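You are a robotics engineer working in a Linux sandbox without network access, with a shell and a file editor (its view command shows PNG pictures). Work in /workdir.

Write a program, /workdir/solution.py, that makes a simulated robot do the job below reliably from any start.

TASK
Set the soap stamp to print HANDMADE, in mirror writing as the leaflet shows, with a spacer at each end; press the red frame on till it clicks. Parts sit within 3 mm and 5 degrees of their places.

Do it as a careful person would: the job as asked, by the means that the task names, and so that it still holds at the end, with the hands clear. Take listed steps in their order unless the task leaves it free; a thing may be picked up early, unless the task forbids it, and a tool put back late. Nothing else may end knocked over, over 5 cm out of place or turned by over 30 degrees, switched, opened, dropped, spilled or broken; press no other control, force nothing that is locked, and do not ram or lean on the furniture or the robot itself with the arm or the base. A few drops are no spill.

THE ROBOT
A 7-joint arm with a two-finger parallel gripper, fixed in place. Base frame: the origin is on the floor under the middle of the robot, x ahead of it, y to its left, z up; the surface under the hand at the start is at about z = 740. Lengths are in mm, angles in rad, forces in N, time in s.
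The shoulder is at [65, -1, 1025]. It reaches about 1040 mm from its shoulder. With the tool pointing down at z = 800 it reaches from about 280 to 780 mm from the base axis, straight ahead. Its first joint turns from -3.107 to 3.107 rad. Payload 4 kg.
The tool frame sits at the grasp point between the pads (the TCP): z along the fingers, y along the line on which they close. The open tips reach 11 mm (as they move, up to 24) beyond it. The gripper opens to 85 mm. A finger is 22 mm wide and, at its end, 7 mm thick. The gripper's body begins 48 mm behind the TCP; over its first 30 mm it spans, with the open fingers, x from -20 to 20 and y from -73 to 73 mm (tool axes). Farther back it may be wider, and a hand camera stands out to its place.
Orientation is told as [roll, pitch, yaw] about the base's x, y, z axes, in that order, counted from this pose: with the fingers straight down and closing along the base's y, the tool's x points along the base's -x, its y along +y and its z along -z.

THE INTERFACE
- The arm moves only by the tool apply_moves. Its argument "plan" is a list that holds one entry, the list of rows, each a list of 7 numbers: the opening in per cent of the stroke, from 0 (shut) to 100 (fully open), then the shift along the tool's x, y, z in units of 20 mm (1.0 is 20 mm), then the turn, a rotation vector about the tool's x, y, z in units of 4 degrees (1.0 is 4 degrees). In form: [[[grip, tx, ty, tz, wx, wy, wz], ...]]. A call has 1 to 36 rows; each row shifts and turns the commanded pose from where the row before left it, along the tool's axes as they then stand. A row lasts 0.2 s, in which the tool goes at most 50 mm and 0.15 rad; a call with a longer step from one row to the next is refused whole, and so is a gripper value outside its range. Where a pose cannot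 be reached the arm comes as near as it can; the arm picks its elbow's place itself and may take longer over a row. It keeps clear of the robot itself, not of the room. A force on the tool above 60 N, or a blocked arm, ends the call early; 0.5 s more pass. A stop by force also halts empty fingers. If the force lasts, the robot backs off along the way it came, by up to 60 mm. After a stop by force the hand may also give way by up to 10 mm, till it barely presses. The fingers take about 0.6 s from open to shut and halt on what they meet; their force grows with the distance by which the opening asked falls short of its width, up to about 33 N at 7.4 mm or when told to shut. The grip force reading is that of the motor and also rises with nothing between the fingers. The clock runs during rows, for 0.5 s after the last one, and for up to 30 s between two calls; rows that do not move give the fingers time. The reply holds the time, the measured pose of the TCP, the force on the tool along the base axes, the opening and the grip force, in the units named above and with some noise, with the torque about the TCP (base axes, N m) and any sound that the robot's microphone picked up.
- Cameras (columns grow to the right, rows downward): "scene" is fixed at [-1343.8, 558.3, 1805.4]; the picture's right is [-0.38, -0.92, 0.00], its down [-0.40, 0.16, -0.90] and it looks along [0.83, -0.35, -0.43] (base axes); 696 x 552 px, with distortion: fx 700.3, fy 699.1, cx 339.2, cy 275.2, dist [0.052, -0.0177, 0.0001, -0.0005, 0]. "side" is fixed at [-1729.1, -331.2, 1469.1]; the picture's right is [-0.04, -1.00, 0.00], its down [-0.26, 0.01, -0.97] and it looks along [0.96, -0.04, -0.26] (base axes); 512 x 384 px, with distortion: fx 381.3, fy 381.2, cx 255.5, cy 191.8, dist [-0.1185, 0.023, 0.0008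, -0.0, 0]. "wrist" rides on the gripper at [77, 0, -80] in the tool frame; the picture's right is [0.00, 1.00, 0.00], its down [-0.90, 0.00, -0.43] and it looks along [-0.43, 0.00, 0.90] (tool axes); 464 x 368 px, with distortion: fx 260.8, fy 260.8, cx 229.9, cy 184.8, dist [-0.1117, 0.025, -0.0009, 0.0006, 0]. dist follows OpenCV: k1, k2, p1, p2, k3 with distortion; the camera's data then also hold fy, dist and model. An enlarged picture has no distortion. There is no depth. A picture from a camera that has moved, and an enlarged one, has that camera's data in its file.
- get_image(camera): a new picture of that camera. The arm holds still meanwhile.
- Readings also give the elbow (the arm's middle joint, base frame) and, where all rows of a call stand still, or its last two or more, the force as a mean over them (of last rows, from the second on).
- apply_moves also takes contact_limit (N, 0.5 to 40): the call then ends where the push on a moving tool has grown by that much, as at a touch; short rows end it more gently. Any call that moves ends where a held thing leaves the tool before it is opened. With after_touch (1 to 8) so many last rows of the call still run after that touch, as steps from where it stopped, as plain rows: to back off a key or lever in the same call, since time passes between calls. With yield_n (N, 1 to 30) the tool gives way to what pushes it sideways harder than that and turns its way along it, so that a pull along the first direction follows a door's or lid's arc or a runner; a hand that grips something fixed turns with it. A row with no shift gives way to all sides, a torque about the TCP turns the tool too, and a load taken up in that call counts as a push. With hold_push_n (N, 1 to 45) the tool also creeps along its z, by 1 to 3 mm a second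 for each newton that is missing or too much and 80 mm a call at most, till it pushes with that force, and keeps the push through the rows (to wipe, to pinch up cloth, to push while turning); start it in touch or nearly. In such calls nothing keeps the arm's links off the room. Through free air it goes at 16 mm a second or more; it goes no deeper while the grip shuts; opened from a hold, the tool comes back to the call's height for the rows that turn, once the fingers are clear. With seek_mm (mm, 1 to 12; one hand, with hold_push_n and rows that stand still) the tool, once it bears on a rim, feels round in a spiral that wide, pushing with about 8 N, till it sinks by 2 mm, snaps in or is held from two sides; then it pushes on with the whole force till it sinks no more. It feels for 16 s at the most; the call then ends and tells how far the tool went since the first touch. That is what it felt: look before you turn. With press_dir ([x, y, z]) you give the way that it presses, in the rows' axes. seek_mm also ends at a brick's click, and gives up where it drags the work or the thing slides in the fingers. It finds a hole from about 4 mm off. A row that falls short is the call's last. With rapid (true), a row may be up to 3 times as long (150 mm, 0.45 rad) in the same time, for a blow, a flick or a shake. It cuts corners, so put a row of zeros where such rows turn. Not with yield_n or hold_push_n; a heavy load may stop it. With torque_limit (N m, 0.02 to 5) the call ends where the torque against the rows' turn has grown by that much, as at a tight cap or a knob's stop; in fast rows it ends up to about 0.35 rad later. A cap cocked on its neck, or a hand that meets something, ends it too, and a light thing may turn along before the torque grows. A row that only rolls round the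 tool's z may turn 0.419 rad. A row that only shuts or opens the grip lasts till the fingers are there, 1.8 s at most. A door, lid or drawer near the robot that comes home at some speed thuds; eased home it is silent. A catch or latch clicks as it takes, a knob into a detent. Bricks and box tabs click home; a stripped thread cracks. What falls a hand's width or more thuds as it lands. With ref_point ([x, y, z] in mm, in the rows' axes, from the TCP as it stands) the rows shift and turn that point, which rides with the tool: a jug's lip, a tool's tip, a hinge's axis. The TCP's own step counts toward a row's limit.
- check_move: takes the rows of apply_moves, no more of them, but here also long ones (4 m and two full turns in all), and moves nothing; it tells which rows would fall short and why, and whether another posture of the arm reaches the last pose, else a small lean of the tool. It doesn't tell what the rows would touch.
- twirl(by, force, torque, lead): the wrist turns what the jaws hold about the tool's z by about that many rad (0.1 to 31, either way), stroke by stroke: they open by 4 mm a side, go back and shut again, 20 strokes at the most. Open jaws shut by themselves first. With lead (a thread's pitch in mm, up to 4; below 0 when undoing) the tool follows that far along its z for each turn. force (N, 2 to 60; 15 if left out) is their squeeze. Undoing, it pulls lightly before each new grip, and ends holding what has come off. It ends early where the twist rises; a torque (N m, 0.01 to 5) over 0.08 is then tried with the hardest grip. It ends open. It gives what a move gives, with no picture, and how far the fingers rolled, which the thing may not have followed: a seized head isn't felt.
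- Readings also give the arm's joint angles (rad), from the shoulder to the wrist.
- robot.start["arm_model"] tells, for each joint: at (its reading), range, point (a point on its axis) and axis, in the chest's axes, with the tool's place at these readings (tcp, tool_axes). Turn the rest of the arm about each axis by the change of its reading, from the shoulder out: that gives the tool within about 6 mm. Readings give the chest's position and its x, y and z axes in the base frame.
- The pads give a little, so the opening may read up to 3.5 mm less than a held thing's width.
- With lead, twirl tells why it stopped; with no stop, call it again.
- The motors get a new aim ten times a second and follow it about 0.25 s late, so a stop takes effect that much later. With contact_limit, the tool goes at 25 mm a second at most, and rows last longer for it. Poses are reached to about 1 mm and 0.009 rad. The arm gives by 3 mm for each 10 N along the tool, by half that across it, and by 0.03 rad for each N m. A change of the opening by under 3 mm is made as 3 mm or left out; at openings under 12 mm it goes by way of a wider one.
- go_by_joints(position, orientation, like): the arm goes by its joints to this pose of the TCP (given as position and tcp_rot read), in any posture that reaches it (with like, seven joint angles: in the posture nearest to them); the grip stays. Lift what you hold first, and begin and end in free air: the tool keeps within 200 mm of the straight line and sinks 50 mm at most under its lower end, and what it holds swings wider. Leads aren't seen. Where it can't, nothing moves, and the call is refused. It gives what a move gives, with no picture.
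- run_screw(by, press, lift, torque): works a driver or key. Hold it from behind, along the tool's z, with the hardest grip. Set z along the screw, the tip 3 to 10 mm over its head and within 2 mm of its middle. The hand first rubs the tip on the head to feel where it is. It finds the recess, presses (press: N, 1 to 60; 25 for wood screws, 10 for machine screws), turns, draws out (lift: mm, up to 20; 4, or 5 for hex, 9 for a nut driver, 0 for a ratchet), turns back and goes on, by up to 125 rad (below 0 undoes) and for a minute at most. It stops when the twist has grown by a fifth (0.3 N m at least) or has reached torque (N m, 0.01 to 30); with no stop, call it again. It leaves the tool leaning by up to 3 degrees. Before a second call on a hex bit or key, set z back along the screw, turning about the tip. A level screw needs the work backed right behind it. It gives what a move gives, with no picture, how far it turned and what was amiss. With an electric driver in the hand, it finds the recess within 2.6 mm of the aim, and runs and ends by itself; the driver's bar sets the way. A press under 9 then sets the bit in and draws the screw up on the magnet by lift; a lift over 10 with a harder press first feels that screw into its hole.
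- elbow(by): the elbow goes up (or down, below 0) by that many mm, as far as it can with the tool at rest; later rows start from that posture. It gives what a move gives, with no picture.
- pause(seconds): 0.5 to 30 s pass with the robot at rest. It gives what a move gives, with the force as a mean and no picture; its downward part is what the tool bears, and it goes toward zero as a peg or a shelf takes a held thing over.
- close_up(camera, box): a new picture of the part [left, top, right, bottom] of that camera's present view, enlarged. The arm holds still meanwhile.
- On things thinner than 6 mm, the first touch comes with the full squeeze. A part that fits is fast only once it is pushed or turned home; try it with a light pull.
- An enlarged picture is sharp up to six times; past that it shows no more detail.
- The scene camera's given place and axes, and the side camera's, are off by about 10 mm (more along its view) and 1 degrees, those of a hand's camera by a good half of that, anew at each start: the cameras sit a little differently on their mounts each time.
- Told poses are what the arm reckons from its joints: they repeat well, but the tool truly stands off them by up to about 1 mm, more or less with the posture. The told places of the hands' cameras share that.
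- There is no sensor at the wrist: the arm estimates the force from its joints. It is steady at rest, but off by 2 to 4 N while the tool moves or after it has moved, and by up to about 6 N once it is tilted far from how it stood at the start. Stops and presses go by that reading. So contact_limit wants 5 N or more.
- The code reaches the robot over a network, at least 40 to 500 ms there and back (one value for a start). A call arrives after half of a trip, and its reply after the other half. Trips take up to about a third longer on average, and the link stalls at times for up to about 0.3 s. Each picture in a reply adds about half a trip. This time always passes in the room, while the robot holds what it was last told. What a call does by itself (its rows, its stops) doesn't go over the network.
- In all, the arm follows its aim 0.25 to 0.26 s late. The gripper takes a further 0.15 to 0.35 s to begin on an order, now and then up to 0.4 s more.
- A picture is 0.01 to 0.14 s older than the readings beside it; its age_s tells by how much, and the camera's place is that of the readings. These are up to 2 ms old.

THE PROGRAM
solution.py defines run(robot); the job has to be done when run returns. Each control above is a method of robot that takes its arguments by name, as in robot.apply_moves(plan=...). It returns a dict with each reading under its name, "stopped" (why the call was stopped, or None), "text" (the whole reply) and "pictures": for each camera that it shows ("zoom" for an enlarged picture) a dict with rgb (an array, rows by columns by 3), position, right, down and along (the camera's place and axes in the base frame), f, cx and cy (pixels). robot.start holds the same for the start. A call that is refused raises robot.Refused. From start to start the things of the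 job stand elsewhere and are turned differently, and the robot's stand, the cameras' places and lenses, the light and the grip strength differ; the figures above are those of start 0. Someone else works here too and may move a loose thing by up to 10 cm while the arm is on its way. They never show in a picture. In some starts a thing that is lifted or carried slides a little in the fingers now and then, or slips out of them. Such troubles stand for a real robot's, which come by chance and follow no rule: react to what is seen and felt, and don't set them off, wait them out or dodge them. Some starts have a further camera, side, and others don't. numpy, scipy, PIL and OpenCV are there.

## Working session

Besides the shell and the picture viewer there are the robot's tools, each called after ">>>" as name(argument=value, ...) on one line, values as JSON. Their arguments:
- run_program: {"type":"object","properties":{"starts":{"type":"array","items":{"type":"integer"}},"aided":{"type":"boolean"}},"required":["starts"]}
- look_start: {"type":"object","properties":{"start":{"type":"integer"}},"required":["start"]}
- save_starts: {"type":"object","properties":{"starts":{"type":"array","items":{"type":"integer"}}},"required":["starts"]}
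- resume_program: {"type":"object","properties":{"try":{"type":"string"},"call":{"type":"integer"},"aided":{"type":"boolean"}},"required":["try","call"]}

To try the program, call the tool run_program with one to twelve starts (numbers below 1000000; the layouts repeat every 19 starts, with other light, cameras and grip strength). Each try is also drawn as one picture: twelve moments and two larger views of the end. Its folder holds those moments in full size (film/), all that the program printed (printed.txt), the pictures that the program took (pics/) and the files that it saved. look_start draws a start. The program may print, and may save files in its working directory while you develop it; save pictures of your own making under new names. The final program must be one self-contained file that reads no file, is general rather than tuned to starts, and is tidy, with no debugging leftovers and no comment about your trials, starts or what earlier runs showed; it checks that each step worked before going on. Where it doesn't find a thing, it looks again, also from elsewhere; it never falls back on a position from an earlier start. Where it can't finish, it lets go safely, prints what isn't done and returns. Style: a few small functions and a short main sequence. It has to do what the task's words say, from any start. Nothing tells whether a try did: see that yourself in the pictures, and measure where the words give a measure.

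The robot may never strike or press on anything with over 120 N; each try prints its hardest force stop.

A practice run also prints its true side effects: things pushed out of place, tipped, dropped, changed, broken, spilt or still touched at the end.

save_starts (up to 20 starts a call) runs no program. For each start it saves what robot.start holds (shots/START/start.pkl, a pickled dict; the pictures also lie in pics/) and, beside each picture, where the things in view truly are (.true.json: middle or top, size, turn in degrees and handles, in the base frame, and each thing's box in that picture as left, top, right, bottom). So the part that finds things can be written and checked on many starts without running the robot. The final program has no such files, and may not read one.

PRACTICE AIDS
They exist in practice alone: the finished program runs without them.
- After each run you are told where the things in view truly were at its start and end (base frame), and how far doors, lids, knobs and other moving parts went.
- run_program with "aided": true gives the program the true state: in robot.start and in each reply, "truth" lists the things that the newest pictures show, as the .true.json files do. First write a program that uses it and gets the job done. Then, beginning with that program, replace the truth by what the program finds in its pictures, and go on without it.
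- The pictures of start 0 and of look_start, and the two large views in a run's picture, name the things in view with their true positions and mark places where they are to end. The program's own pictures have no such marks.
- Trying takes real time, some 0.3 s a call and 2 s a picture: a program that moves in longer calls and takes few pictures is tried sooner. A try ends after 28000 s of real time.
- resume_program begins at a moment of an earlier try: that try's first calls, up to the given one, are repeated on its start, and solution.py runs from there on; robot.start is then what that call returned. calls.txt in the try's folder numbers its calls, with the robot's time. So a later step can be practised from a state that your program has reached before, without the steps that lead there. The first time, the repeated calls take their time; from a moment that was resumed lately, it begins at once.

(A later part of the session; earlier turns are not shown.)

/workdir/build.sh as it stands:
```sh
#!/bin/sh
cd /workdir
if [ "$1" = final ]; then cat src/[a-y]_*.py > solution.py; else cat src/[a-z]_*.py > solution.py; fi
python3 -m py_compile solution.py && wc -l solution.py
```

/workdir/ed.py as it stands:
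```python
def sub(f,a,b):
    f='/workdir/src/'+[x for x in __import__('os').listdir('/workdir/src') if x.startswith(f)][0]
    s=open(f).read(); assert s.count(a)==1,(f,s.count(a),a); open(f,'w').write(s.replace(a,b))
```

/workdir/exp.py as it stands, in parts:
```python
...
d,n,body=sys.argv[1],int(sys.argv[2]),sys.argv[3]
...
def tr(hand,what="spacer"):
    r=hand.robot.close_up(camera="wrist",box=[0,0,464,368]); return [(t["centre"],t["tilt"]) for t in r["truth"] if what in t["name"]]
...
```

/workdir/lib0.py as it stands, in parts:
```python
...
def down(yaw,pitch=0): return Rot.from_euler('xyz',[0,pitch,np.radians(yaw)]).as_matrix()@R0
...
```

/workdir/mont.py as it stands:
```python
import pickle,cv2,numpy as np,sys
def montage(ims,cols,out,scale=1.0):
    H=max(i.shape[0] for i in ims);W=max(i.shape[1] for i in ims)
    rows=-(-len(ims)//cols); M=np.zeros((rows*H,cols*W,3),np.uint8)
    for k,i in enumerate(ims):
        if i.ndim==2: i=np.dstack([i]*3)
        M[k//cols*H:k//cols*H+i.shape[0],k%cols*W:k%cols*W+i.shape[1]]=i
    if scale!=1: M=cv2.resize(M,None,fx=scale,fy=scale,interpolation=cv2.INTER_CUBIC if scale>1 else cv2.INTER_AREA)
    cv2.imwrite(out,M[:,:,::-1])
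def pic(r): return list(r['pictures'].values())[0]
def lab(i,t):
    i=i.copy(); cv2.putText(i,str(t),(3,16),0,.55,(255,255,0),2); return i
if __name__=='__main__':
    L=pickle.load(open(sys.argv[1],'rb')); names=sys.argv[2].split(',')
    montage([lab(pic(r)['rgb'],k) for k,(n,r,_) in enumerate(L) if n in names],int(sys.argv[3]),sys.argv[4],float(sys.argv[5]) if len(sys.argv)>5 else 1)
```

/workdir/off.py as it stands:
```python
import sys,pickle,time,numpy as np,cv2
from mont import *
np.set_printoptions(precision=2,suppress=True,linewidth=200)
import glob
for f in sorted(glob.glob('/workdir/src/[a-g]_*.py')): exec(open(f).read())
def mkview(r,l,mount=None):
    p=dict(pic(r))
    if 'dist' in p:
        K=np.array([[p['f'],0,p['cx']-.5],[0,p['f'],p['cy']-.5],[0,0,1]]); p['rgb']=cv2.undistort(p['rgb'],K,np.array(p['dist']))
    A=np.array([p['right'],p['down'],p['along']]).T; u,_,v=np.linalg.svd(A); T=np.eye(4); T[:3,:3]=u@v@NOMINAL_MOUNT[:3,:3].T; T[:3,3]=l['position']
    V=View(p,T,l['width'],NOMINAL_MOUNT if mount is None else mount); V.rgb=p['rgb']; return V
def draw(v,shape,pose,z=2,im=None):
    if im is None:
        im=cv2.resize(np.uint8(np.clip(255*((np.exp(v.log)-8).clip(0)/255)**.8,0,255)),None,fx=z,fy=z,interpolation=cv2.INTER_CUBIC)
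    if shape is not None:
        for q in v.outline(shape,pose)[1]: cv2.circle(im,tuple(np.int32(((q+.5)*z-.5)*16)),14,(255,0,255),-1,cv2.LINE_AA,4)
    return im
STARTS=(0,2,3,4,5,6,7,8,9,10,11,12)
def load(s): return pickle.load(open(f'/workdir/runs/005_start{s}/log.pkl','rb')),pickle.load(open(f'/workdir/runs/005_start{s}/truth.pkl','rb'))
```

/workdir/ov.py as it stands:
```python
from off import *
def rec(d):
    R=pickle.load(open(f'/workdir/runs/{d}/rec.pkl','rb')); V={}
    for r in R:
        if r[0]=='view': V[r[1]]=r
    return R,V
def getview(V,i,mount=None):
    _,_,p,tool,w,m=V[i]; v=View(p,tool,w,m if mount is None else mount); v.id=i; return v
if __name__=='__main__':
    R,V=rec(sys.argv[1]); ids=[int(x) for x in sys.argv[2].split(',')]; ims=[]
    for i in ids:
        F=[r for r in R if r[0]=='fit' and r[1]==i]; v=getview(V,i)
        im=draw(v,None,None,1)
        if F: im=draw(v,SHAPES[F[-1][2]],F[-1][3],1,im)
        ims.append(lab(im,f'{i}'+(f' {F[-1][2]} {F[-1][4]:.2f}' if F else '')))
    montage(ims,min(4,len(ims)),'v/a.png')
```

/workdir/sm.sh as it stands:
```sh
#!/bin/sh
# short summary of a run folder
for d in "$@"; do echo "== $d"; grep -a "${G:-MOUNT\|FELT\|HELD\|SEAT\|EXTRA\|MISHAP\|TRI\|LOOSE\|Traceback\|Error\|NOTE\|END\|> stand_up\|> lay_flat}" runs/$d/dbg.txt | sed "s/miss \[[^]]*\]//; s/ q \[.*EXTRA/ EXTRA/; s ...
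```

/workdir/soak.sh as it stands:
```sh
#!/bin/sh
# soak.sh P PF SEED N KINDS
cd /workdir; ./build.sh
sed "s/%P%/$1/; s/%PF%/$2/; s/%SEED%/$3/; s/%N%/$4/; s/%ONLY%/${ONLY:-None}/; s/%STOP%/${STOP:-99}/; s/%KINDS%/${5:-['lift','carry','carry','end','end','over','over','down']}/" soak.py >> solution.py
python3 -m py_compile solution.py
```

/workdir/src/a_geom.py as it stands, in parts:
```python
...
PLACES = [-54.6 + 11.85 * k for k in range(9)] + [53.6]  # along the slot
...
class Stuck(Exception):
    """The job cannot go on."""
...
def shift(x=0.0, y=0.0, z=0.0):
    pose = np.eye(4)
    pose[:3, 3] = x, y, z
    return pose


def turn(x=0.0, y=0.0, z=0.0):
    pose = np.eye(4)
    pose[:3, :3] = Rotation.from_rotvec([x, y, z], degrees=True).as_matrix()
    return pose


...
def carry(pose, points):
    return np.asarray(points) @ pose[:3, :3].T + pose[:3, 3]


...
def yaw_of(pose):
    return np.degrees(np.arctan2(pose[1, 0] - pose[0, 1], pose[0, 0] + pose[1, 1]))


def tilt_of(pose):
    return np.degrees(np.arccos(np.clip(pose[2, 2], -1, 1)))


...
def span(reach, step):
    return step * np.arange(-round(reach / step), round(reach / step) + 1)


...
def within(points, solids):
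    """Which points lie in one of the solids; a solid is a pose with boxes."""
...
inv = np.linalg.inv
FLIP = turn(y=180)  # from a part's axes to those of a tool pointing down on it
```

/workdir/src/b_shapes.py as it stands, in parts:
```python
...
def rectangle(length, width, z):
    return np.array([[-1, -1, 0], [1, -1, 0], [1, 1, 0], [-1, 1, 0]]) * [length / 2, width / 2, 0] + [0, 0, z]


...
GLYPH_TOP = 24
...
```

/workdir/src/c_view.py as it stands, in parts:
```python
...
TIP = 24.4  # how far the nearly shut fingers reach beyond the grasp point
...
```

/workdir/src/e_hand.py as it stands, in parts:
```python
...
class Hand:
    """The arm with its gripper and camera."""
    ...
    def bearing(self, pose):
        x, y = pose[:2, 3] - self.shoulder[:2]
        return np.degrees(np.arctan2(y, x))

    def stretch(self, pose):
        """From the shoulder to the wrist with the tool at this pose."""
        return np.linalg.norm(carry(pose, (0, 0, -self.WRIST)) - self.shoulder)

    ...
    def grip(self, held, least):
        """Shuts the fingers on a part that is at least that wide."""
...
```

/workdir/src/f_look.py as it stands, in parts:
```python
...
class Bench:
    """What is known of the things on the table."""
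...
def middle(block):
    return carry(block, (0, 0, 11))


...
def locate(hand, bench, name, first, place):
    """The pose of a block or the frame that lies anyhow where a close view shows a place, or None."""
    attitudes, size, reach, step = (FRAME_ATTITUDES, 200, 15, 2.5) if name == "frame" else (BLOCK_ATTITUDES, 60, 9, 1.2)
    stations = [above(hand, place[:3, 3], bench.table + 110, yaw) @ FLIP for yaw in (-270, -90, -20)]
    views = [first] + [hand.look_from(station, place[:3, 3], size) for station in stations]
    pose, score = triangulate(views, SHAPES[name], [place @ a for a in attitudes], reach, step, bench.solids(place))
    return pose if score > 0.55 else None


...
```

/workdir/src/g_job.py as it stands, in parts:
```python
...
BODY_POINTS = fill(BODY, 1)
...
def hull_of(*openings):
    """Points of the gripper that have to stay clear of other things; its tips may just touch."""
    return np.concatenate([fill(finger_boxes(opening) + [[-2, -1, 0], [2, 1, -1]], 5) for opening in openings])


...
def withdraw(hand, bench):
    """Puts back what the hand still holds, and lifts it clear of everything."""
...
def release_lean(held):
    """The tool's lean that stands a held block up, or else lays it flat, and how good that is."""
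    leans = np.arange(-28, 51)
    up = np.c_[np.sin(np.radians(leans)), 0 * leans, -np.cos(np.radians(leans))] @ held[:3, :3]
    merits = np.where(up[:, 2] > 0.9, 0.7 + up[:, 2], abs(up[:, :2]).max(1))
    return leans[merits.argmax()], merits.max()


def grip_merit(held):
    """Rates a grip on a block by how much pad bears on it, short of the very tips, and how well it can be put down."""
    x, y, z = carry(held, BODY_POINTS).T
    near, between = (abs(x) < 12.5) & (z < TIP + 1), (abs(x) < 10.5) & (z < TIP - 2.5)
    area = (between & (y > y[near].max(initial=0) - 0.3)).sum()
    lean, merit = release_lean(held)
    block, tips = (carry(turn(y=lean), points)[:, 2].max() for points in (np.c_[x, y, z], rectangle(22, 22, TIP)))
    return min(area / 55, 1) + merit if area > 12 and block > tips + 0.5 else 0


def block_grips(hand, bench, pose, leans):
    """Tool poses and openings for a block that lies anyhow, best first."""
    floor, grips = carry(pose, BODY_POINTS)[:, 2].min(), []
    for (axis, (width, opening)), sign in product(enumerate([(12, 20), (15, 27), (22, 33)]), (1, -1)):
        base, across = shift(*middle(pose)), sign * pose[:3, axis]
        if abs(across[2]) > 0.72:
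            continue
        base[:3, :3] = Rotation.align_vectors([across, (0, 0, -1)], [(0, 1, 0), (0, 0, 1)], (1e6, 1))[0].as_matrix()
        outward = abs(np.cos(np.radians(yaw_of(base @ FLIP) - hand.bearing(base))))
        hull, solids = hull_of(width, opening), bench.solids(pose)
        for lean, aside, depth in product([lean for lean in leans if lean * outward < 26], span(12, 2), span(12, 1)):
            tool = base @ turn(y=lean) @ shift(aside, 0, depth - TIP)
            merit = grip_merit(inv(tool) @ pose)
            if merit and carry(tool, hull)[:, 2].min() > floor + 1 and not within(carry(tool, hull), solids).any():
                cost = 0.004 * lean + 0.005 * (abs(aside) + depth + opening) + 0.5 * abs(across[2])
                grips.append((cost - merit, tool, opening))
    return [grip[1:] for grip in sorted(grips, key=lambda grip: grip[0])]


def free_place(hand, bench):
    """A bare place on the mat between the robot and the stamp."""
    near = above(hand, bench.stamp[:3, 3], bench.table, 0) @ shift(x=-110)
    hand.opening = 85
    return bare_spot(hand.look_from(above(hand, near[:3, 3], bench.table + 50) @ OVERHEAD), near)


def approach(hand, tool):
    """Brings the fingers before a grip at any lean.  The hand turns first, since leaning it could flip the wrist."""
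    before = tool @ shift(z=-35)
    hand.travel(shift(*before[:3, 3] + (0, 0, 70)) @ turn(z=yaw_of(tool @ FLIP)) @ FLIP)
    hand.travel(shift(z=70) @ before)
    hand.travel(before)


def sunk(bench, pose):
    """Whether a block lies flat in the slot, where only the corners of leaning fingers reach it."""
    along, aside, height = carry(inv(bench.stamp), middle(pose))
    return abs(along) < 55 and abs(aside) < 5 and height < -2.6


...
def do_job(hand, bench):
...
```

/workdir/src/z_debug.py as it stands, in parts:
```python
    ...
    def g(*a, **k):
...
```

View /workdir/v/a.png

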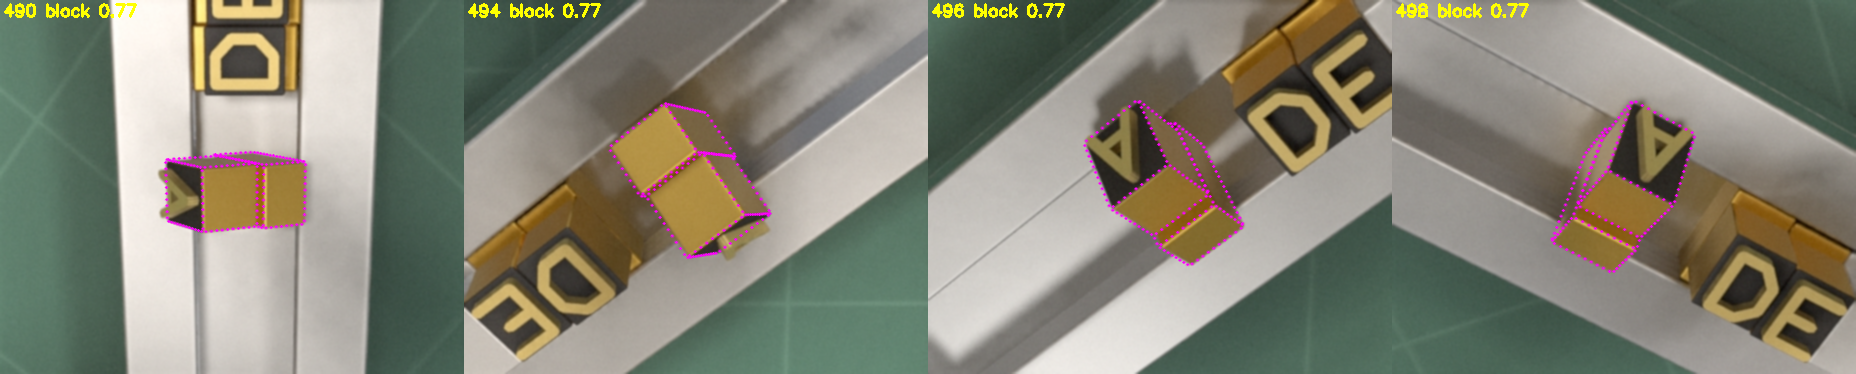

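```bash
cd /workdir && cat > e1.py <<'EOF'
from ed import sub
s=open('/workdir/src/g_job.py').read()
a=s.index('def grip_merit'); b=s.index('def free_place')
s=s[:a]+'''def grip_merit(held):
    """Rates a grip on a block by how much pad bears on it, short of the very tips, and how well it can be put down."""
    x, y, z = carry(held, BODY_POINTS).T
    near, between = (abs(x) < 12.5) & (z < TIP + 1), (abs(x) < 10.5) & (z < TIP - 2.5)
    area = min((between & (side > side[near].max(initial=0) - 0.4)).sum() for side in (y, -y))
    lean, merit = release_lean(held)
    block, tips = (carry(turn(y=lean), points)[:, 2].max() for points in (np.c_[x, y, z], rectangle(22, 22, TIP)))
    return min(area / 55, 1) + merit if area > 7 and block > tips + 0.5 else 0


def closing_lines(pose):
    """Ways for the fingers to close on a block, with a cost: on its faces, or level on the edges of a tilted one."""
    axes = [*pose[:3, :3].T, *-pose[:3, :3].T]
    on_faces = [(axis, 0.5 * abs(axis[2])) for axis in axes if abs(axis[2]) < 0.72]
    return on_faces + [(axis * (1, 1, 0) / np.hypot(*axis[:2]), 1) for axis in axes if 0.2 < abs(axis[2]) < 0.9]


def block_grips(hand, bench, pose, leans):
    """Tool poses and openings for a block that lies anyhow, best first."""
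    points, solids, grips = carry(pose, np.r_[BODY_POINTS, rectangle(9, 12, GLYPH_TOP)]), bench.solids(pose), []
    for across, cost in closing_lines(pose):
        extent = (points - middle(pose)) @ across
        base, opening = shift(*middle(pose) + across * (extent.min() + extent.max()) / 2), np.ptp(extent) + 8
        base[:3, :3] = Rotation.align_vectors([across, (0, 0, -1)], [(0, 1, 0), (0, 0, 1)], (1e6, 1))[0].as_matrix()
        outward = abs(np.cos(np.radians(yaw_of(base @ FLIP) - hand.bearing(base))))
        hull = hull_of(max(opening - 13, 12), opening)
        for lean, aside, depth in product([lean for lean in leans if lean * outward < 26], span(12, 2), span(12, 1)):
            tool = base @ turn(y=lean) @ shift(aside, 0, depth - TIP)
            merit, room = grip_merit(inv(tool) @ pose), carry(tool, hull)
            if merit and room[:, 2].min() > points[:, 2].min() + 1 and not within(room, solids).any():
                grips.append((cost + 0.004 * lean + 0.005 * (abs(aside) + depth + opening) - merit, tool, opening))
    return [grip[1:] for grip in sorted(grips, key=lambda grip: grip[0])]


'''+s[b:]
open('/workdir/src/g_job.py','w').write(s)
sub('f','return pose if score > 0.55 else None','return pose if score > 0.62 else None')
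EOF
python3 e1.py; cat > p9.py <<'EOF'
from off import *
class H:
    shoulder=np.array([65,-1,1025]); bearing=Hand.bearing
b=Bench(); b.stamp=shift(359,467,764)@turn(z=-138+180)
def show(name,pose,leans=None):
    leans=leans or ((25,) if sunk(b,pose) else (0,25))
    t=time.time(); g=block_grips(H(),b,pose,leans)
    if not g: print(name,leans,'NONE %.1fs'%(time.time()-t)); return
    for tool,op in g[:1]:
        held=inv(tool)@pose; l,m=release_lean(held)
        print(name,leans,len(g),'op %.0f'%op,'tilt %.0f'%(180-tilt_of(tool)),'closing',held[1,:3].round(1),'area %.0f'%(55*(grip_merit(held)-m)),'rel',l,'%.2f'%m,'lowest %.1f'%carry(inv(b.stamp)@tool,rectangle(22,22,TIP))[:,2].min(),'%.1fs'%(time.time()-t))
def rest(att,gap,y=0):
    """lower the block at this attitude till it touches, gap from the row"""
    P=carry(att,BODY_POINTS); x=PLACES[b.count]-5.9+gap-P[:,0].min()
    for z in np.arange(40,-30,-.25):
        pose=b.stamp@shift(x,y,z)@att
        if within(carry(pose,BODY_POINTS),b.solids()).any(): return shift(z=.25)@pose
for count in (3,9):
  b.count=count
  for gap in (0.3,4) if count<9 else (1,):
    for nm,att,y in (('across59',turn(x=59),7.03-2.2),('across30',turn(x=30),0),('across90',turn(x=90),11),('up',turn(),0),('down',turn(x=180),0),('turned',turn(z=90),0),('edge',turn(y=90)@turn(z=90),0),('lean-30',turn(y=-30),0),('lean+40',turn(y=40),0),('lean-60',turn(y=-60),0),('lean120',turn(y=120),0),('rim',turn(y=90),18),('rimflat',turn(x=90)@turn(z=90),11),('skew',turn(z=40)@turn(y=90),0)):
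        show(f'{count} {gap} {nm}',rest(att,gap,y))
b.count=2
for along,dz in ((30,0),(30,.8),(30,-.8),(49,.8),(-25,.8)): show(f'slot {along} {dz}',b.stamp@shift(along,0,-4.1+dz)@turn(y=90)@shift(z=-11))
b.count=0
for nm,att,h in (('flat',turn(y=90),5.9),('edge',turn(x=101),9),('upside',turn(x=180),13)):
    for yaw in (0,45,90):
        pose=shift(280,340,740+h)@turn(z=58+yaw)@att@shift(z=-11); show(f'{nm} {yaw}',pose,(0,25,52))
EOF
python3 p9.py
```

```text
3 0.3 across59 (0, 25) 85 op 20 tilt 25 closing [ 1.  0. -0.] area 32 rel -28 1.69 lowest 6.2 9.0s
3 0.3 across30 (0, 25) 665 op 20 tilt 0 closing [-1. -0.  0.] area 55 rel 30 1.70 lowest 15.3 7.0s
3 0.3 across90 (0, 25) 916 op 20 tilt 0 closing [ 1.  0. -0.] area 55 rel 0 1.00 lowest 14.0 6.3s
3 0.3 up (0, 25) 72 op 28 tilt 0 closing [-0.  1.  0.] area 55 rel 0 1.70 lowest 3.0 7.4s
3 0.3 down (0, 25) 57 op 28 tilt 0 closing [0. 1. 0.] area 55 rel 50 0.77 lowest 2.5 6.4s
3 0.3 turned (0, 25) 169 op 20 tilt 0 closing [1. 0. 0.] area 55 rel 0 1.70 lowest 6.0 6.8s
3 0.3 edge (0, 25) 123 op 20 tilt 0 closing [ 1.  0. -0.] area 55 rel 0 1.00 lowest 4.0 7.1s
3 0.3 lean-30 (0, 25) 87 op 28 tilt 0 closing [-0.  1.  0.] area 55 rel 30 1.70 lowest 5.5 6.0s
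3 0.3 lean+40 (0, 25) 131 op 28 tilt 0 closing [ 0. -1.  0.] area 55 rel 40 1.70 lowest 4.4 5.4s
3 0.3 lean-60 (0, 25) 24 op 28 tilt 25 closing [ 0. -1. -0.] area 25 rel -28 1.69 lowest 3.2 5.4s
3 0.3 lean120 (0, 25) 81 op 28 tilt 0 closing [-0. -1.  0.] area 55 rel 30 1.00 lowest 1.5 5.4s
3 0.3 rim (0, 25) 271 op 28 tilt 0 closing [-0.  1. -0.] area 55 rel 0 1.00 lowest 3.0 4.6s
3 0.3 rimflat (0, 25) 287 op 32 tilt 0 closing [-0. -0.  1.] area 55 rel 0 1.00 lowest 6.0 3.7s
3 0.3 skew (0, 25) 130 op 28 tilt 0 closing [-0.  1. -0.] area 55 rel 0 1.00 lowest 3.0 3.8s
3 4 across59 (0, 25) 109 op 20 tilt 25 closing [ 1.  0. -0.] area 32 rel -28 1.69 lowest 6.2 8.1s
3 4 across30 (0, 25) 684 op 20 tilt 0 closing [-1. -0.  0.] area 55 rel 30 1.70 lowest 15.3 7.9s
3 4 across90 (0, 25) 873 op 20 tilt 0 closing [ 1.  0. -0.] area 55 rel 0 1.00 lowest 14.0 6.7s
3 4 up (0, 25) 133 op 28 tilt 0 closing [-0.  1.  0.] area 55 rel 0 1.70 lowest 5.0 6.8s
3 4 down (0, 25) 114 op 28 tilt 0 closing [0. 1. 0.] area 55 rel 50 0.77 lowest 4.5 6.2s
3 4 turned (0, 25) 234 op 20 tilt 0 closing [1. 0. 0.] area 55 rel 0 1.70 lowest 6.0 6.6s
3 4 edge (0, 25) 157 op 20 tilt 0 closing [ 1.  0. -0.] area 55 rel 0 1.00 lowest 4.0 6.2s
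3 4 lean-30 (0, 25) 125 op 28 tilt 0 closing [-0.  1.  0.] area 55 rel 30 1.70 lowest 5.5 6.3s
3 4 lean+40 (0, 25) 156 op 28 tilt 0 closing [ 0. -1.  0.] area 55 rel 40 1.70 lowest 4.4 6.1s
3 4 lean-60 (0, 25) 40 op 28 tilt 25 closing [ 0. -1. -0.] area 41 rel -28 1.69 lowest 1.4 6.0s
3 4 lean120 (0, 25) 120 op 28 tilt 0 closing [-0. -1.  0.] area 55 rel 30 1.00 lowest 1.5 5.7s
3 4 rim (0, 25) 308 op 28 tilt 0 closing [-0.  1. -0.] area 55 rel 0 1.00 lowest 4.0 4.2s
3 4 rimflat (0, 25) 336 op 32 tilt 0 closing [-0. -0.  1.] area 55 rel 0 1.00 lowest 6.0 3.8s
3 4 skew (0, 25) 175 op 28 tilt 0 closing [-0.  1. -0.] area 55 rel 0 1.00 lowest 4.0 3.4s
9 1 across59 (0, 25) 97 op 20 tilt 25 closing [ 1.  0. -0.] area 32 rel -28 1.69 lowest 6.2 11.1s
9 1 across30 (0, 25) 675 op 20 tilt 0 closing [-1. -0.  0.] area 55 rel 30 1.70 lowest 15.3 9.0s
9 1 across90 (0, 25) 917 op 20 tilt 0 closing [ 1.  0. -0.] area 55 rel 0 1.00 lowest 14.0 8.3s
9 1 up (0, 25) 105 op 28 tilt 0 closing [-0.  1.  0.] area 55 rel 0 1.70 lowest 5.0 7.7s
9 1 down (0, 25) 88 op 28 tilt 0 closing [0. 1. 0.] area 55 rel 50 0.77 lowest 4.5 7.5s
9 1 turned (0, 25) 1250 op 20 tilt 0 closing [1. 0. 0.] area 55 rel 0 1.70 lowest 23.0 8.1s
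9 1 edge (0, 25) 1016 op 20 tilt 0 closing [ 1.  0. -0.] area 55 rel 0 1.00 lowest 18.5 7.9s
9 1 lean-30 (0, 25) 376 op 28 tilt 0 closing [-0.  1.  0.] area 55 rel 30 1.70 lowest 18.3 6.4s
9 1 lean+40 (0, 25) 384 op 28 tilt 0 closing [ 0. -1.  0.] area 55 rel 40 1.70 lowest 10.7 5.5s
9 1 lean-60 (0, 25) 469 op 28 tilt 0 closing [-0.  1.  0.] area 55 rel 50 1.68 lowest 11.7 6.7s
9 1 lean120 (0, 25) 493 op 28 tilt 0 closing [-0. -1.  0.] area 55 rel 30 1.00 lowest 18.5 6.8s
9 1 rim (0, 25) 233 op 32 tilt 0 closing [0. 0. 1.] area 55 rel 0 1.00 lowest 6.0 3.9s
9 1 rimflat (0, 25) 519 op 28 tilt 0 closing [0. 1. 0.] area 55 rel 0 1.00 lowest 11.0 5.1s
9 1 skew (0, 25) 458 op 28 tilt 0 closing [-0.  1. -0.] area 55 rel 0 1.00 lowest 11.0 4.1s
slot 30 0 (25,) 52 op 32 tilt 25 closing [-0.  0.  1.] area 55 rel 25 1.00 lowest -8.9 1.3s
slot 30 0.8 (25,) 56 op 32 tilt 25 closing [-0.  0.  1.] area 55 rel 25 1.00 lowest -8.1 1.4s
slot 30 -0.8 (25,) 40 op 32 tilt 25 closing [-0.  0.  1.] area 55 rel 25 1.00 lowest -7.9 1.5s
slot 49 0.8 (25,) NONE 1.1s
slot -25 0.8 (25,) NONE 1.1s
flat 0 (0, 25, 52) 702 op 28 tilt 0 closing [-0.  1. -0.] area 55 rel 0 1.00 lowest -20.1 1.9s
flat 45 (0, 25, 52) 632 op 28 tilt 0 closing [0. 1. 0.] area 55 rel 0 1.00 lowest -20.1 2.5s
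flat 90 (0, 25, 52) 688 op 28 tilt 52 closing [-0.  1.  0.] area 38 rel -28 1.68 lowest -21.2 2.8s
edge 0 (0, 25, 52) 1227 op 20 tilt 52 closing [ 1.  0. -0.] area 55 rel -28 1.63 lowest -21.8 3.9s
edge 45 (0, 25, 52) 1033 op 20 tilt 0 closing [1. 0. 0.] area 55 rel -11 1.00 lowest -11.0 3.2s
edge 90 (0, 25, 52) 1085 op 20 tilt 0 closing [ 1. -0. -0.] area 55 rel -11 1.00 lowest -11.0 2.0s
upside 0 (0, 25, 52) 1522 op 20 tilt 52 closing [ 1. -0. -0.] area 55 rel -28 0.98 lowest -16.6 5.8s
upside 45 (0, 25, 52) 1298 op 20 tilt 0 closing [-1.  0.  0.] area 55 rel 50 0.77 lowest -5.0 4.9s
upside 90 (0, 25, 52) 1406 op 20 tilt 0 closing [-1.  0.  0.] area 55 rel 50 0.77 lowest -5.0 5.6s
```

```bash
cd /workdir && python3 - <<'EOF'
exec(open('p9.py').read().split('for count in')[0])
for count,gap in ((3,.3),(3,4),(3,12),(9,1)):
    b.count=count; show(f'{count} {gap}',b.stamp@shift(PLACES[count]+gap,7.03,-1.9)@turn(x=59))
EOF
./soak.sh 0.5 0.6 47 4 "['lift','lift','carry','end','over','over','over','down']"
```

```text
3 0.3 (0, 25) 43 op 20 tilt 25 closing [ 1.  0. -0.] area 21 rel -28 1.69 lowest 4.6 8.2s
3 4 (0, 25) 43 op 20 tilt 25 closing [ 1.  0. -0.] area 21 rel -28 1.69 lowest 4.6 7.5s
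3 12 (0, 25) 43 op 20 tilt 25 closing [ 1.  0. -0.] area 21 rel -28 1.69 lowest 4.6 6.2s
9 1 (0, 25) 43 op 20 tilt 25 closing [ 1.  0. -0.] area 21 rel -28 1.69 lowest 4.6 9.6s
1225 solution.py
```

>>> run_program(starts=[1,8,12,13], aided=true)

```text
start 1: the program ran to its end; ended at 1204 s after 729 calls; force stops 0; side effects: none; picture: runs/019_start1/film.png
truly, at the start (base frame, mm): steel stamp block middle [518.0, 280.0, 755.0], turned 123.0 degrees; letter e block middle [696.0, 129.0, 756.0], turned -49.0 degrees; letter d block middle [655.0, 94.0, 756.0], turned -49.0 degrees; letter a block middle [710.0, 30.0, 756.0], turned -49.0 degrees; letter m block middle [641.0, 193.0, 756.0], turned -49.0 degrees; letter d block middle [751.0, 65.0, 756.0], turned -49.0 degrees; letter n block middle [600.0, 157.0, 756.0], turned -49.0 degrees; letter a block middle [723.0, 97.0, 756.0], turned -49.0 degrees; letter h block middle [682.0, 62.0, 756.0], turned -49.0 degrees; blank spacer middle [341.0, 457.0, 755.0], turned -34.0 degrees; blank spacer middle [391.0, 424.0, 755.0], turned -34.0 degrees; red keeper frame middle [396.0, 487.0, 749.0], turned -34.0 degrees; letter t block middle [628.0, 126.0, 756.0], turned -49.0 degrees; letter l block middle [669.0, 161.0, 756.0], turned -49.0 degrees; type tray middle [675.0, 111.0, 745.0], turned -49.0 degrees; frame tray middle [382.0, 466.0, 745.0], turned -34.0 degrees
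truly, at the end (base frame, mm): steel stamp block middle [518.0, 280.0, 755.0], turned 123.0 degrees; letter e block middle [495.0, 316.0, 766.0], turned -57.0 degrees; letter d block middle [501.0, 307.0, 766.0], turned -57.0 degrees; letter a block middle [533.0, 257.0, 766.0], turned -57.0 degrees; letter m block middle [514.0, 287.0, 766.0], turned -57.0 degrees; letter d block middle [521.0, 277.0, 766.0], turned -57.0 degrees; letter n block middle [527.0, 267.0, 766.0], turned -57.0 degrees; letter a block middle [508.0, 297.0, 766.0], turned -57.0 degrees; letter h block middle [540.0, 247.0, 766.0], turned -57.0 degrees; blank spacer middle [548.0, 235.0, 765.0], turned -57.0 degrees; blank spacer middle [489.0, 327.0, 765.0], turned -57.0 degrees; red keeper frame middle [518.0, 280.0, 769.0], turned -57.0 degrees; letter t block middle [628.0, 126.0, 756.0], turned -49.0 degrees; letter l block middle [669.0, 161.0, 756.0], turned -49.0 degrees; frame tray middle [383.0, 467.0, 745.0], turned -34.0 degrees; type tray middle [675.0, 111.0, 745.0], turned -49.0 degrees
Trying again: a part slipped out of the fingers
Trying again: a part slipped out of the fingers
Trying again: a part slipped out of the fingers
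Trying again: a part slipped out of the fingers
Trying again: a part slipped out of the fingers
Trying again: a part slipped out of the fingers

start 8: the program ran to its end; ended at 1495 s after 728 calls; force stops 0; side effects: none; picture: runs/019_start8/film.png
truly, at the start (base frame, mm): steel stamp block middle [455.0, 543.0, 755.0], turned -166.0 degrees; letter e block middle [623.0, 343.0, 756.0], turned -51.0 degrees; letter d block middle [581.0, 308.0, 756.0], turned -51.0 degrees; letter a block middle [634.0, 243.0, 756.0], turned -51.0 degrees; letter m block middle [570.0, 408.0, 756.0], turned -51.0 degrees; letter d block middle [676.0, 278.0, 756.0], turned -51.0 degrees; letter n block middle [528.0, 374.0, 756.0], turned -51.0 degrees; letter a block middle [649.0, 310.0, 756.0], turned -51.0 degrees; letter h block middle [607.0, 276.0, 756.0], turned -51.0 degrees; blank spacer middle [248.0, 663.0, 755.0], turned -30.0 degrees; blank spacer middle [300.0, 632.0, 755.0], turned -30.0 degrees; red keeper frame middle [302.0, 695.0, 749.0], turned -30.0 degrees; frame tray middle [289.0, 673.0, 745.0], turned -30.0 degrees; letter t block middle [554.0, 341.0, 756.0], turned -51.0 degrees
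truly, at the end (base frame, mm): steel stamp block middle [455.0, 543.0, 755.0], turned -166.0 degrees; letter e block middle [413.0, 532.0, 766.0], turned 14.0 degrees; letter d block middle [425.0, 536.0, 766.0], turned 14.0 degrees; letter a block middle [482.0, 550.0, 766.0], turned 14.0 degrees; letter m block middle [448.0, 541.0, 766.0], turned 14.0 degrees; letter d block middle [459.0, 544.0, 766.0], turned 14.0 degrees; letter n block middle [471.0, 547.0, 766.0], turned 14.0 degrees; letter a block middle [436.0, 538.0, 766.0], turned 14.0 degrees; letter h block middle [494.0, 553.0, 766.0], turned 14.0 degrees; blank spacer middle [507.0, 557.0, 765.0], turned 14.0 degrees; blank spacer middle [402.0, 530.0, 765.0], turned 14.0 degrees; red keeper frame middle [455.0, 543.0, 769.0], turned 14.0 degrees; frame tray middle [289.0, 674.0, 745.0], turned -30.0 degrees; letter t block middle [554.0, 341.0, 756.0], turned -51.0 degrees
Trying again: a part slipped out of the fingers
Trying again: a part slipped out of the fingers
Trying again: a part slipped out of the fingers
Trying again: a part slipped out of the fingers
Trying again: a part slipped out of the fingers

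start 12: the program ran to its end; ended at 1040 s after 625 calls; force stops 0; side effects: none; picture: runs/019_start12/film.png
truly, at the start (base frame, mm): steel stamp block middle [459.0, 481.0, 755.0], turned -173.0 degrees; letter e block middle [653.0, 315.0, 756.0], turned -50.0 degrees; letter d block middle [612.0, 280.0, 756.0], turned -50.0 degrees; letter a block middle [666.0, 216.0, 756.0], turned -50.0 degrees; letter m block middle [599.0, 379.0, 756.0], turned -50.0 degrees; letter d block middle [708.0, 251.0, 756.0], turned -50.0 degrees; letter n block middle [558.0, 344.0, 756.0], turned -50.0 degrees; letter a block middle [680.0, 283.0, 756.0], turned -50.0 degrees; letter h block middle [639.0, 248.0, 756.0], turned -50.0 degrees; blank spacer middle [279.0, 629.0, 755.0], turned -16.0 degrees; blank spacer middle [337.0, 612.0, 755.0], turned -16.0 degrees; red keeper frame middle [323.0, 673.0, 749.0], turned -16.0 degrees; letter t block middle [585.0, 312.0, 756.0], turned -50.0 degrees; letter l block middle [626.0, 347.0, 756.0], turned -50.0 degrees
truly, at the end (base frame, mm): steel stamp block middle [459.0, 481.0, 755.0], turned -173.0 degrees; letter e block middle [417.0, 475.0, 766.0], turned 7.0 degrees; letter d block middle [429.0, 477.0, 766.0], turned 7.0 degrees; letter a block middle [488.0, 485.0, 766.0], turned 7.0 degrees; letter m block middle [452.0, 480.0, 766.0], turned 7.0 degrees; letter d block middle [464.0, 481.0, 766.0], turned 7.0 degrees; letter n block middle [476.0, 483.0, 766.0], turned 7.0 degrees; letter a block middle [441.0, 478.0, 766.0], turned 7.0 degrees; letter h block middle [499.0, 486.0, 766.0], turned 7.0 degrees; blank spacer middle [514.0, 488.0, 765.0], turned 7.0 degrees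; blank spacer middle [405.0, 474.0, 765.0], turned 7.0 degrees; red keeper frame middle [459.0, 481.0, 769.0], turned 7.0 degrees; letter t block middle [585.0, 312.0, 756.0], turned -50.0 degrees; letter l block middle [626.0, 347.0, 756.0], turned -50.0 degrees; frame tray middle [316.0, 649.0, 745.0], turned -16.0 degrees; type tray middle [633.0, 298.0, 745.0], turned -50.0 degrees
Trying again: a part slipped out of the fingers
Trying again: a part slipped out of the fingers
Trying again: a part slipped out of the fingers
Trying again: a part slipped out of the fingers

start 13: the program ran to its end; ended at 1239 s after 689 calls; force stops 0; side effects: none; picture: runs/019_start13/film.png
truly, at the start (base frame, mm): steel stamp block middle [517.0, 452.0, 755.0], turned 95.0 degrees; letter e block middle [695.0, 278.0, 756.0], turned -52.0 degrees; letter d block middle [652.0, 245.0, 756.0], turned -52.0 degrees; letter a block middle [703.0, 179.0, 756.0], turned -52.0 degrees; letter m block middle [643.0, 345.0, 756.0], turned -52.0 degrees; letter d block middle [746.0, 212.0, 756.0], turned -52.0 degrees; letter n block middle [601.0, 312.0, 756.0], turned -52.0 degrees; letter a block middle [720.0, 245.0, 756.0], turned -52.0 degrees; letter h block middle [678.0, 212.0, 756.0], turned -52.0 degrees; blank spacer middle [324.0, 583.0, 755.0], turned -44.0 degrees; blank spacer middle [368.0, 541.0, 755.0], turned -44.0 degrees; red keeper frame middle [384.0, 602.0, 749.0], turned -44.0 degrees; letter t block middle [626.0, 278.0, 756.0], turned -52.0 degrees; type tray middle [673.0, 262.0, 745.0], turned -52.0 degrees; letter l block middle [669.0, 311.0, 756.0], turned -52.0 degrees
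truly, at the end (base frame, mm): steel stamp block middle [517.0, 453.0, 755.0], turned 95.0 degrees; letter e block middle [514.0, 495.0, 766.0], turned -85.0 degrees; letter d block middle [515.0, 483.0, 766.0], turned -85.0 degrees; letter a block middle [520.0, 424.0, 766.0], turned -85.0 degrees; letter m block middle [517.0, 460.0, 766.0], turned -85.0 degrees; letter d block middle [518.0, 448.0, 766.0], turned -85.0 degrees; letter n block middle [519.0, 436.0, 766.0], turned -85.0 degrees; letter a block middle [516.0, 472.0, 766.0], turned -85.0 degrees; letter h block middle [521.0, 412.0, 766.0], turned -85.0 degrees; blank spacer middle [522.0, 400.0, 765.0], turned -86.0 degrees; blank spacer middle [513.0, 507.0, 765.0], turned -85.0 degrees; red keeper frame middle [554.0, 451.0, 758.0], turned -85.0 degrees; letter l block middle [669.0, 311.0, 756.0], turned -52.0 degrees; letter t block middle [626.0, 278.0, 756.0], turned -52.0 degrees; type tray middle [673.0, 262.0, 745.0], turned -52.0 degrees; leaflet middle [749.0, 650.0, 873.0], turned -54.0 degrees
Trying again: a part slipped out of the fingers
Trying again: a part slipped out of the fingers
Trying again: a part slipped out of the fingers
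Trying again: a part slipped out of the fingers
Trying again: a part slipped out of the fingers
Trying again: a part slipped out of the fingers
Trying again: the hand did not get where it should
Trying again: the hand did not get where it should
Trying again: the hand did not get where it should
Trying again: the hand did not get where it should
Trying again: the hand did not get where it should
Not done: practice cap; 10 of 10 blocks are set and the frame is not on
```

```bash
cd /workdir; W=130 G='NOTE\|SEAT.*False\|EXTRA.*left\|MISHAP\|TRI\|Traceback\|Error\|END\|> stand_up\|> make_room\|> lay_flat' ./sm.sh 019_start13 | tail -32; grep -a -n "> lay_flat" runs/019_start13/dbg.txt | head -3
```

```text
[235] TRI [229, 231, 233, 235] [515.04 480.02 763.26] tilt 1 score 0.76
[237] > stand_up [515.03 480.2 752.26 0.73 0.73 -85.15] real 420
[263] TRI [257, 259, 261, 263] [439.72 374.4 749.67] tilt 0 score 0.85
[278] NOTE DROP D end [516.2, 473.3, 821.2]
[279] MISHAP insert a part slipped out of the fingers [516.2 473.3 821.2]
[291] TRI [285, 287, 289, 291] [515.04 479.54 763.36] tilt 1 score 0.74
[293] > stand_up [514.88 479.71 752.36 0.14 1.31 -82.79] real 527
[319] TRI [313, 315, 317, 319] [439.75 374.95 749.56] tilt 0 score 0.86
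[564] TRI [558, 560, 562, 564] [384.56 601.66 753.68] tilt 0 score 0.98
[579] NOTE DROP frame over [517.3, 452.7, 809.3]
[580] MISHAP lower_onto a part slipped out of the fingers [517.3 452.7 809.3]
[592] TRI [586, 588, 590, 592] [552.55 447.8 730.1 ] tilt 46 score 0.16
[601] TRI [595, 597, 599, 601] [517.5 452.05 775.22] tilt 0 score 0.94
[612] NOTE DROP frame carry [533.0, 447.2, 812.5]
[613] MISHAP fit_frame a part slipped out of the fingers [533. 447.2 812.5]
[627] TRI [621, 623, 625, 627] [558.4 451.04 760.06] tilt 51 score 0.94
[627] > lay_flat [549.85 450.36 753.17 -41.17 37.97 -79.34] -1.00 real 1083
[629] MISHAP lay_flat the hand did not get where it should [576.9 452.1 883.4]
[642] TRI [636, 638, 640, 642] [558.4 451.11 759.89] tilt 51 score 0.94
[642] > lay_flat [549.83 450.42 753.03 -41.3 38.09 -79.26] -1.00 real 1115
[644] MISHAP lay_flat the hand did not get where it should [576.3 452. 884.3]
[657] TRI [651, 653, 655, 657] [558.57 451.04 759.91] tilt 52 score 0.94
[657] > lay_flat [549.98 450.36 753.07 -41.38 38.2 -79.24] -1.00 real 1147
[659] MISHAP lay_flat the hand did not get where it should [576.6 451.9 883.4]
[672] TRI [666, 668, 670, 672] [558.65 450.87 759.71] tilt 51 score 0.94
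[672] > lay_flat [550.1 450.2 752.82 -41.12 38.07 -79.25] -1.00 real 1184
[674] MISHAP lay_flat the hand did not get where it should [576.6 451.3 883.3]
[687] TRI [681, 683, 685, 687] [558.46 450.9 760. ] tilt 51 score 0.94
[687] > lay_flat [549.9 450.21 753.12 -41.28 38.02 -79.3 ] -1.00 real 1220
[689] MISHAP lay_flat the hand did not get where it should [576.7 452.4 884.1]
[689] NOTE too many
[689] END real 1227
836:[627] > lay_flat   [549.85 450.36 753.17 -41.17  37.97 -79.34] -1.00 real 1083
854:[642] > lay_flat   [549.83 450.42 753.03 -41.3   38.09 -79.26] -1.00 real 1115
872:[657] > lay_flat   [549.98 450.36 753.07 -41.38  38.2  -79.24] -1.00 real 1147
```

```bash
cd /workdir && sed -n '828,840p' runs/019_start13/dbg.txt | sed 's/  */ /g' | cut -c1-260; python3 ov.py 019_start13 621,623,625,627,586,588,590,592;  W=130 G='NOTE\|SEAT.*False\|EXTRA.*left\|MISHAP\|Traceback\|Error\|END\|> make_room\|> lay_flat' ./sm.sh 019_start1 019_start8 019_start12 | grep -v "MISHAP.*slipped"
```

```text
[619] move 8 [442.1 382.3 998.9] miss [ 0.14 0.51 -0.1 0.17 -0. -0.08] F [0.1, 1.4, 1.0] w 85.1 t 1076.0 q [-28 67 17 80 78]
[620] < best_spot v620 752.80 (156 40) = ([569.47 450.6 752.8 0. 0. 96. ] 0.46)
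[622] move 24 [569.9 450.6 848.5] miss [ 0.28 -0.32 0.3 -0.4 -0.11 0.05] F [0.9, 0.3, 0.1] w 85.1 t 1082.4 q [ 13 39 -12 80 -85]
[624] move 24 [569.7 451.1 849. ] miss [ 0.23 0.5 -0.2 -0.06 -0.11 -0.09] F [0.1, 1.3, 1.7] w 85.1 t 1088.0 q [-18 39 16 79 84]
[626] move 10 [569.7 450.7 848.7] miss [-0.25 0.01 0.1 0.4 0.11 0. ] F [1.4, 1.2, 0.3] w 85.1 t 1090.8 q [-29 38 27 81 150]
[627] < triangulate (v621 v623 v625 v627) <1287> = ([549.85 450.36 753.17 38.73 42. 87.46] 0.94)
[627] TRI [621, 623, 625, 627] [558.4 451.04 760.06] tilt 51 score 0.94
[627] < find_frame = [549.85 450.36 753.17 -41.17 37.97 -79.34]
[627] > lay_flat [549.85 450.36 753.17 -41.17 37.97 -79.34] -1.00 real 1083
[628] move 15 [577.6 453.2 884.6] miss [ 0.59 0.56 -0.99 0. -0.11 0.05] F [0.9, 0.1, 1.6] w 19.6 t 1098.7 q [-12 31 11 86 50]
[629] move 6 [576.9 452.1 883.4] miss [ -0.45 -0.06 0.3 -28.24 0.22 -0.13] F [2.2, 1.8, 1.0] w 19.6 t 1100.2 q [-13 3 9 106 54] EXTRA ['out of reach, approached as far as the arm can: row 2 (row 2']
[629] MISHAP lay_flat the hand did not get where it should [576.9 452.1 883.4]
[629] > tidy_up real 1089
== 019_start1
[85] NOTE DROP E over [500.7, 308.1, 820.1]
[168] NOTE DROP D over [507.0, 298.2, 820.7]
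[226] NOTE DROP D over [507.3, 298.4, 820.7]
[282] NOTE DROP D end [506.4, 298.1, 820.9]
[585] NOTE DROP frame over [520.4, 281.9, 815.1]
[587] move 7 [519.1 280.1 842.5] F [0.7, 0.0, -1.3] w 0.0 t 963.6 EXTRA ['stopped in row 3: the held thing left the tool; the comm
[597] > lay_flat [510.26 270.95 771.82 32.38 -17.82 -55.11] 1.00 real 976
[646] NOTE DROP frame carry [534.9, 283.3, 811.9]
[657] > lay_flat [540.7 308.63 752.44 -42.09 22.94 -53.81] -1.00 real 1084
[726] move 4 [517.9 280.7 804.5] F [0.7, -1.2, -0.1] w 28.7 t 1199.8 EXTRA ['stopped in row 2: the held thing left the tool; the c
[729] END real 1193
== 019_start8
[46] NOTE DROP spacer over [410.8, 532.7, 820.3]
[168] NOTE DROP D lift [585.5, 303.9, 821.4]
[197] NOTE DROP D carry [509.0, 421.8, 820.7]
[287] NOTE DROP D over [433.8, 538.7, 819.9]
[677] NOTE DROP frame lift [301.5, 694.7, 810.5]
[726] END real 1433
== 019_start12
[49] NOTE DROP spacer over [414.0, 477.1, 820.5]
[143] NOTE DROP E over [425.9, 478.1, 820.8]
[306] NOTE DROP D over [473.4, 483.4, 821.0]
[364] NOTE DROP D over [473.6, 484.3, 821.3]
[625] END real 1012
```

View /workdir/v/a.png

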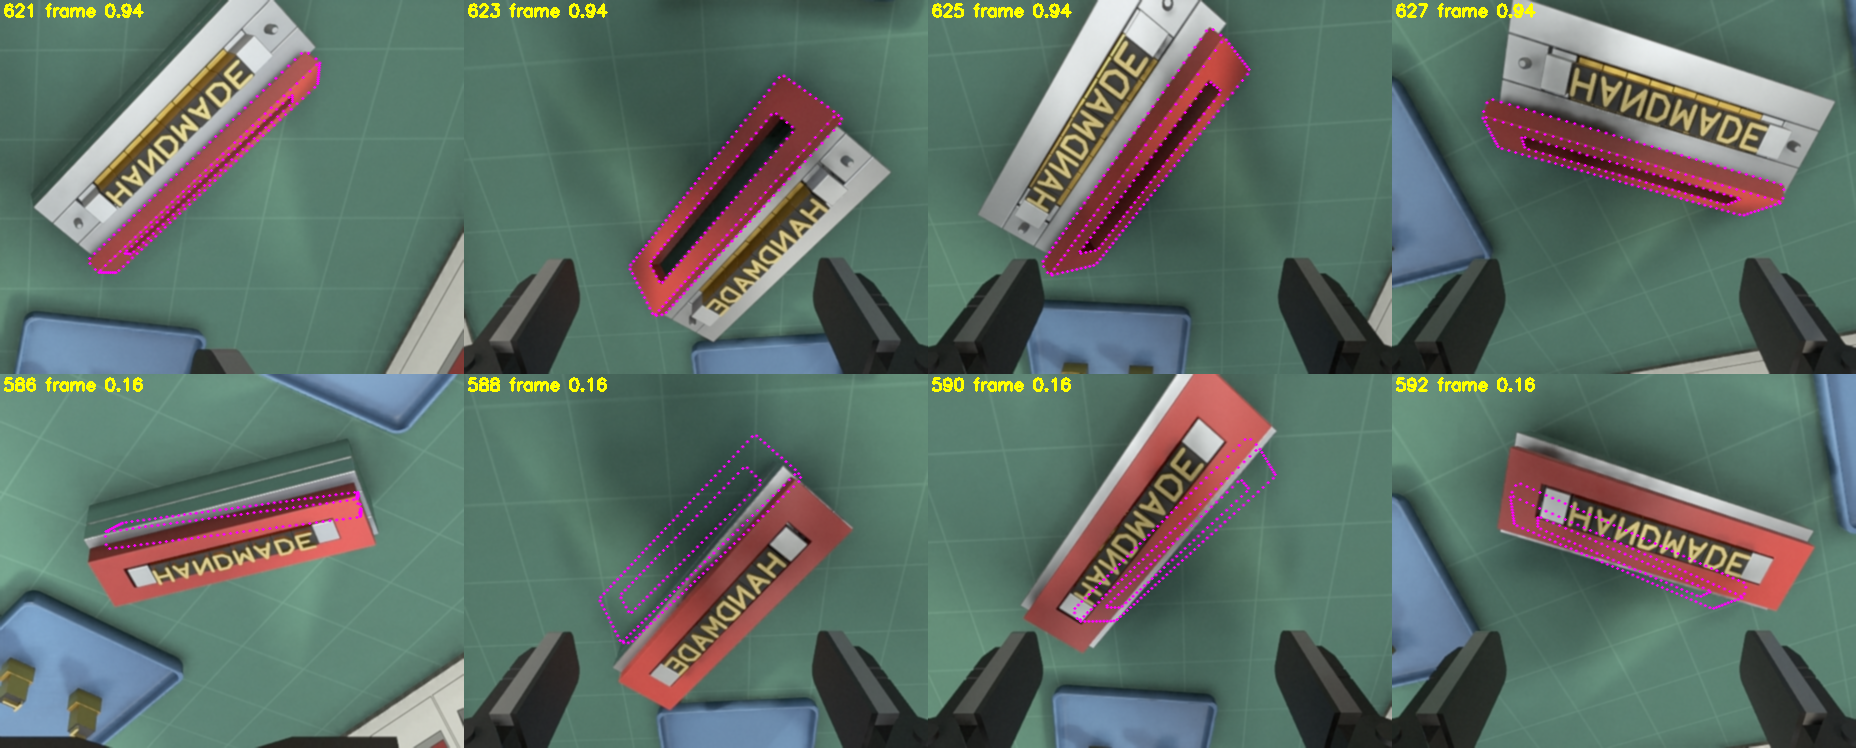

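```bash
cd /workdir && cat > e1.py <<'EOF'
from ed import sub
sub('g','''    """Takes the frame by one rail and lays it where it first was."""
    roll = np.degrees(np.arcsin(pose[2, 1]))
    rail = pose @ shift(0, 14.25 * side, 5)
    grip = shift(z=TIP - 3) @ FLIP
    tool, hand.opening = rail @ turn(x=np.clip(roll, -35, 35) - roll) @ grip, 19
    approach(hand, tool)
    held = inv(rail @ grip) @ pose
''','''    """Takes the frame by one rail, as squarely as the arm can reach it, and lays it where it first was."""
    roll = np.degrees(np.arcsin(pose[2, 1]))
    rail, hand.opening = pose @ shift(0, 14.25 * side, 5), 19
    for limit in range(35, -1, -5):
        skew = np.clip(roll, -limit, limit) - roll
        tool = rail @ turn(x=skew) @ shift(z=TIP - 3 - abs(skew) / 20) @ FLIP
        if hand.stretch(tool) < hand.REACH - 5:
            break
    approach(hand, tool)
    held = inv(tool) @ rail @ turn(x=skew) @ inv(rail) @ pose  # the pads turn it square
''')
EOF
python3 e1.py; cat > b3.py <<'EOF'
def body(hand,bench):
    g=globals(); g["calibrate"]=lambda *a:None; r0=review; n=[0]; t0=take
    def rv(h,b):
        n[0]+=1
        if n[0]>1: r0(h,b)
    def tk(h,*a):
        t0(h,*a); print("took",h.reading["width"],tr(h,"keeper"))
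    t1=tidy_up
    def td(h,b):
        n[0]+=1
        if n[0]>6: raise Stuck("enough")
        t1(h,b); print("tidy",tr(h,"keeper"))
    g.update(review=rv,take=tk,tidy_up=td); bench.trouble=None
    try: do_job(hand,bench)
    except Stuck as e: print(e,bench.count)
    withdraw(hand,bench)
EOF
python3 exp.py 019_start13 627 b3.py pics; sed -n 622,630p runs/019_start13/calls.txt
```

```text
627 10 ['L', 'T']
622 1082.4 s apply_moves
623 1082.5 s close_up
624 1088.0 s apply_moves
625 1088.1 s close_up
626 1090.8 s apply_moves
627 1090.9 s close_up
628 1098.7 s apply_moves
629 1100.2 s apply_moves
630 1103.0 s apply_moves
```

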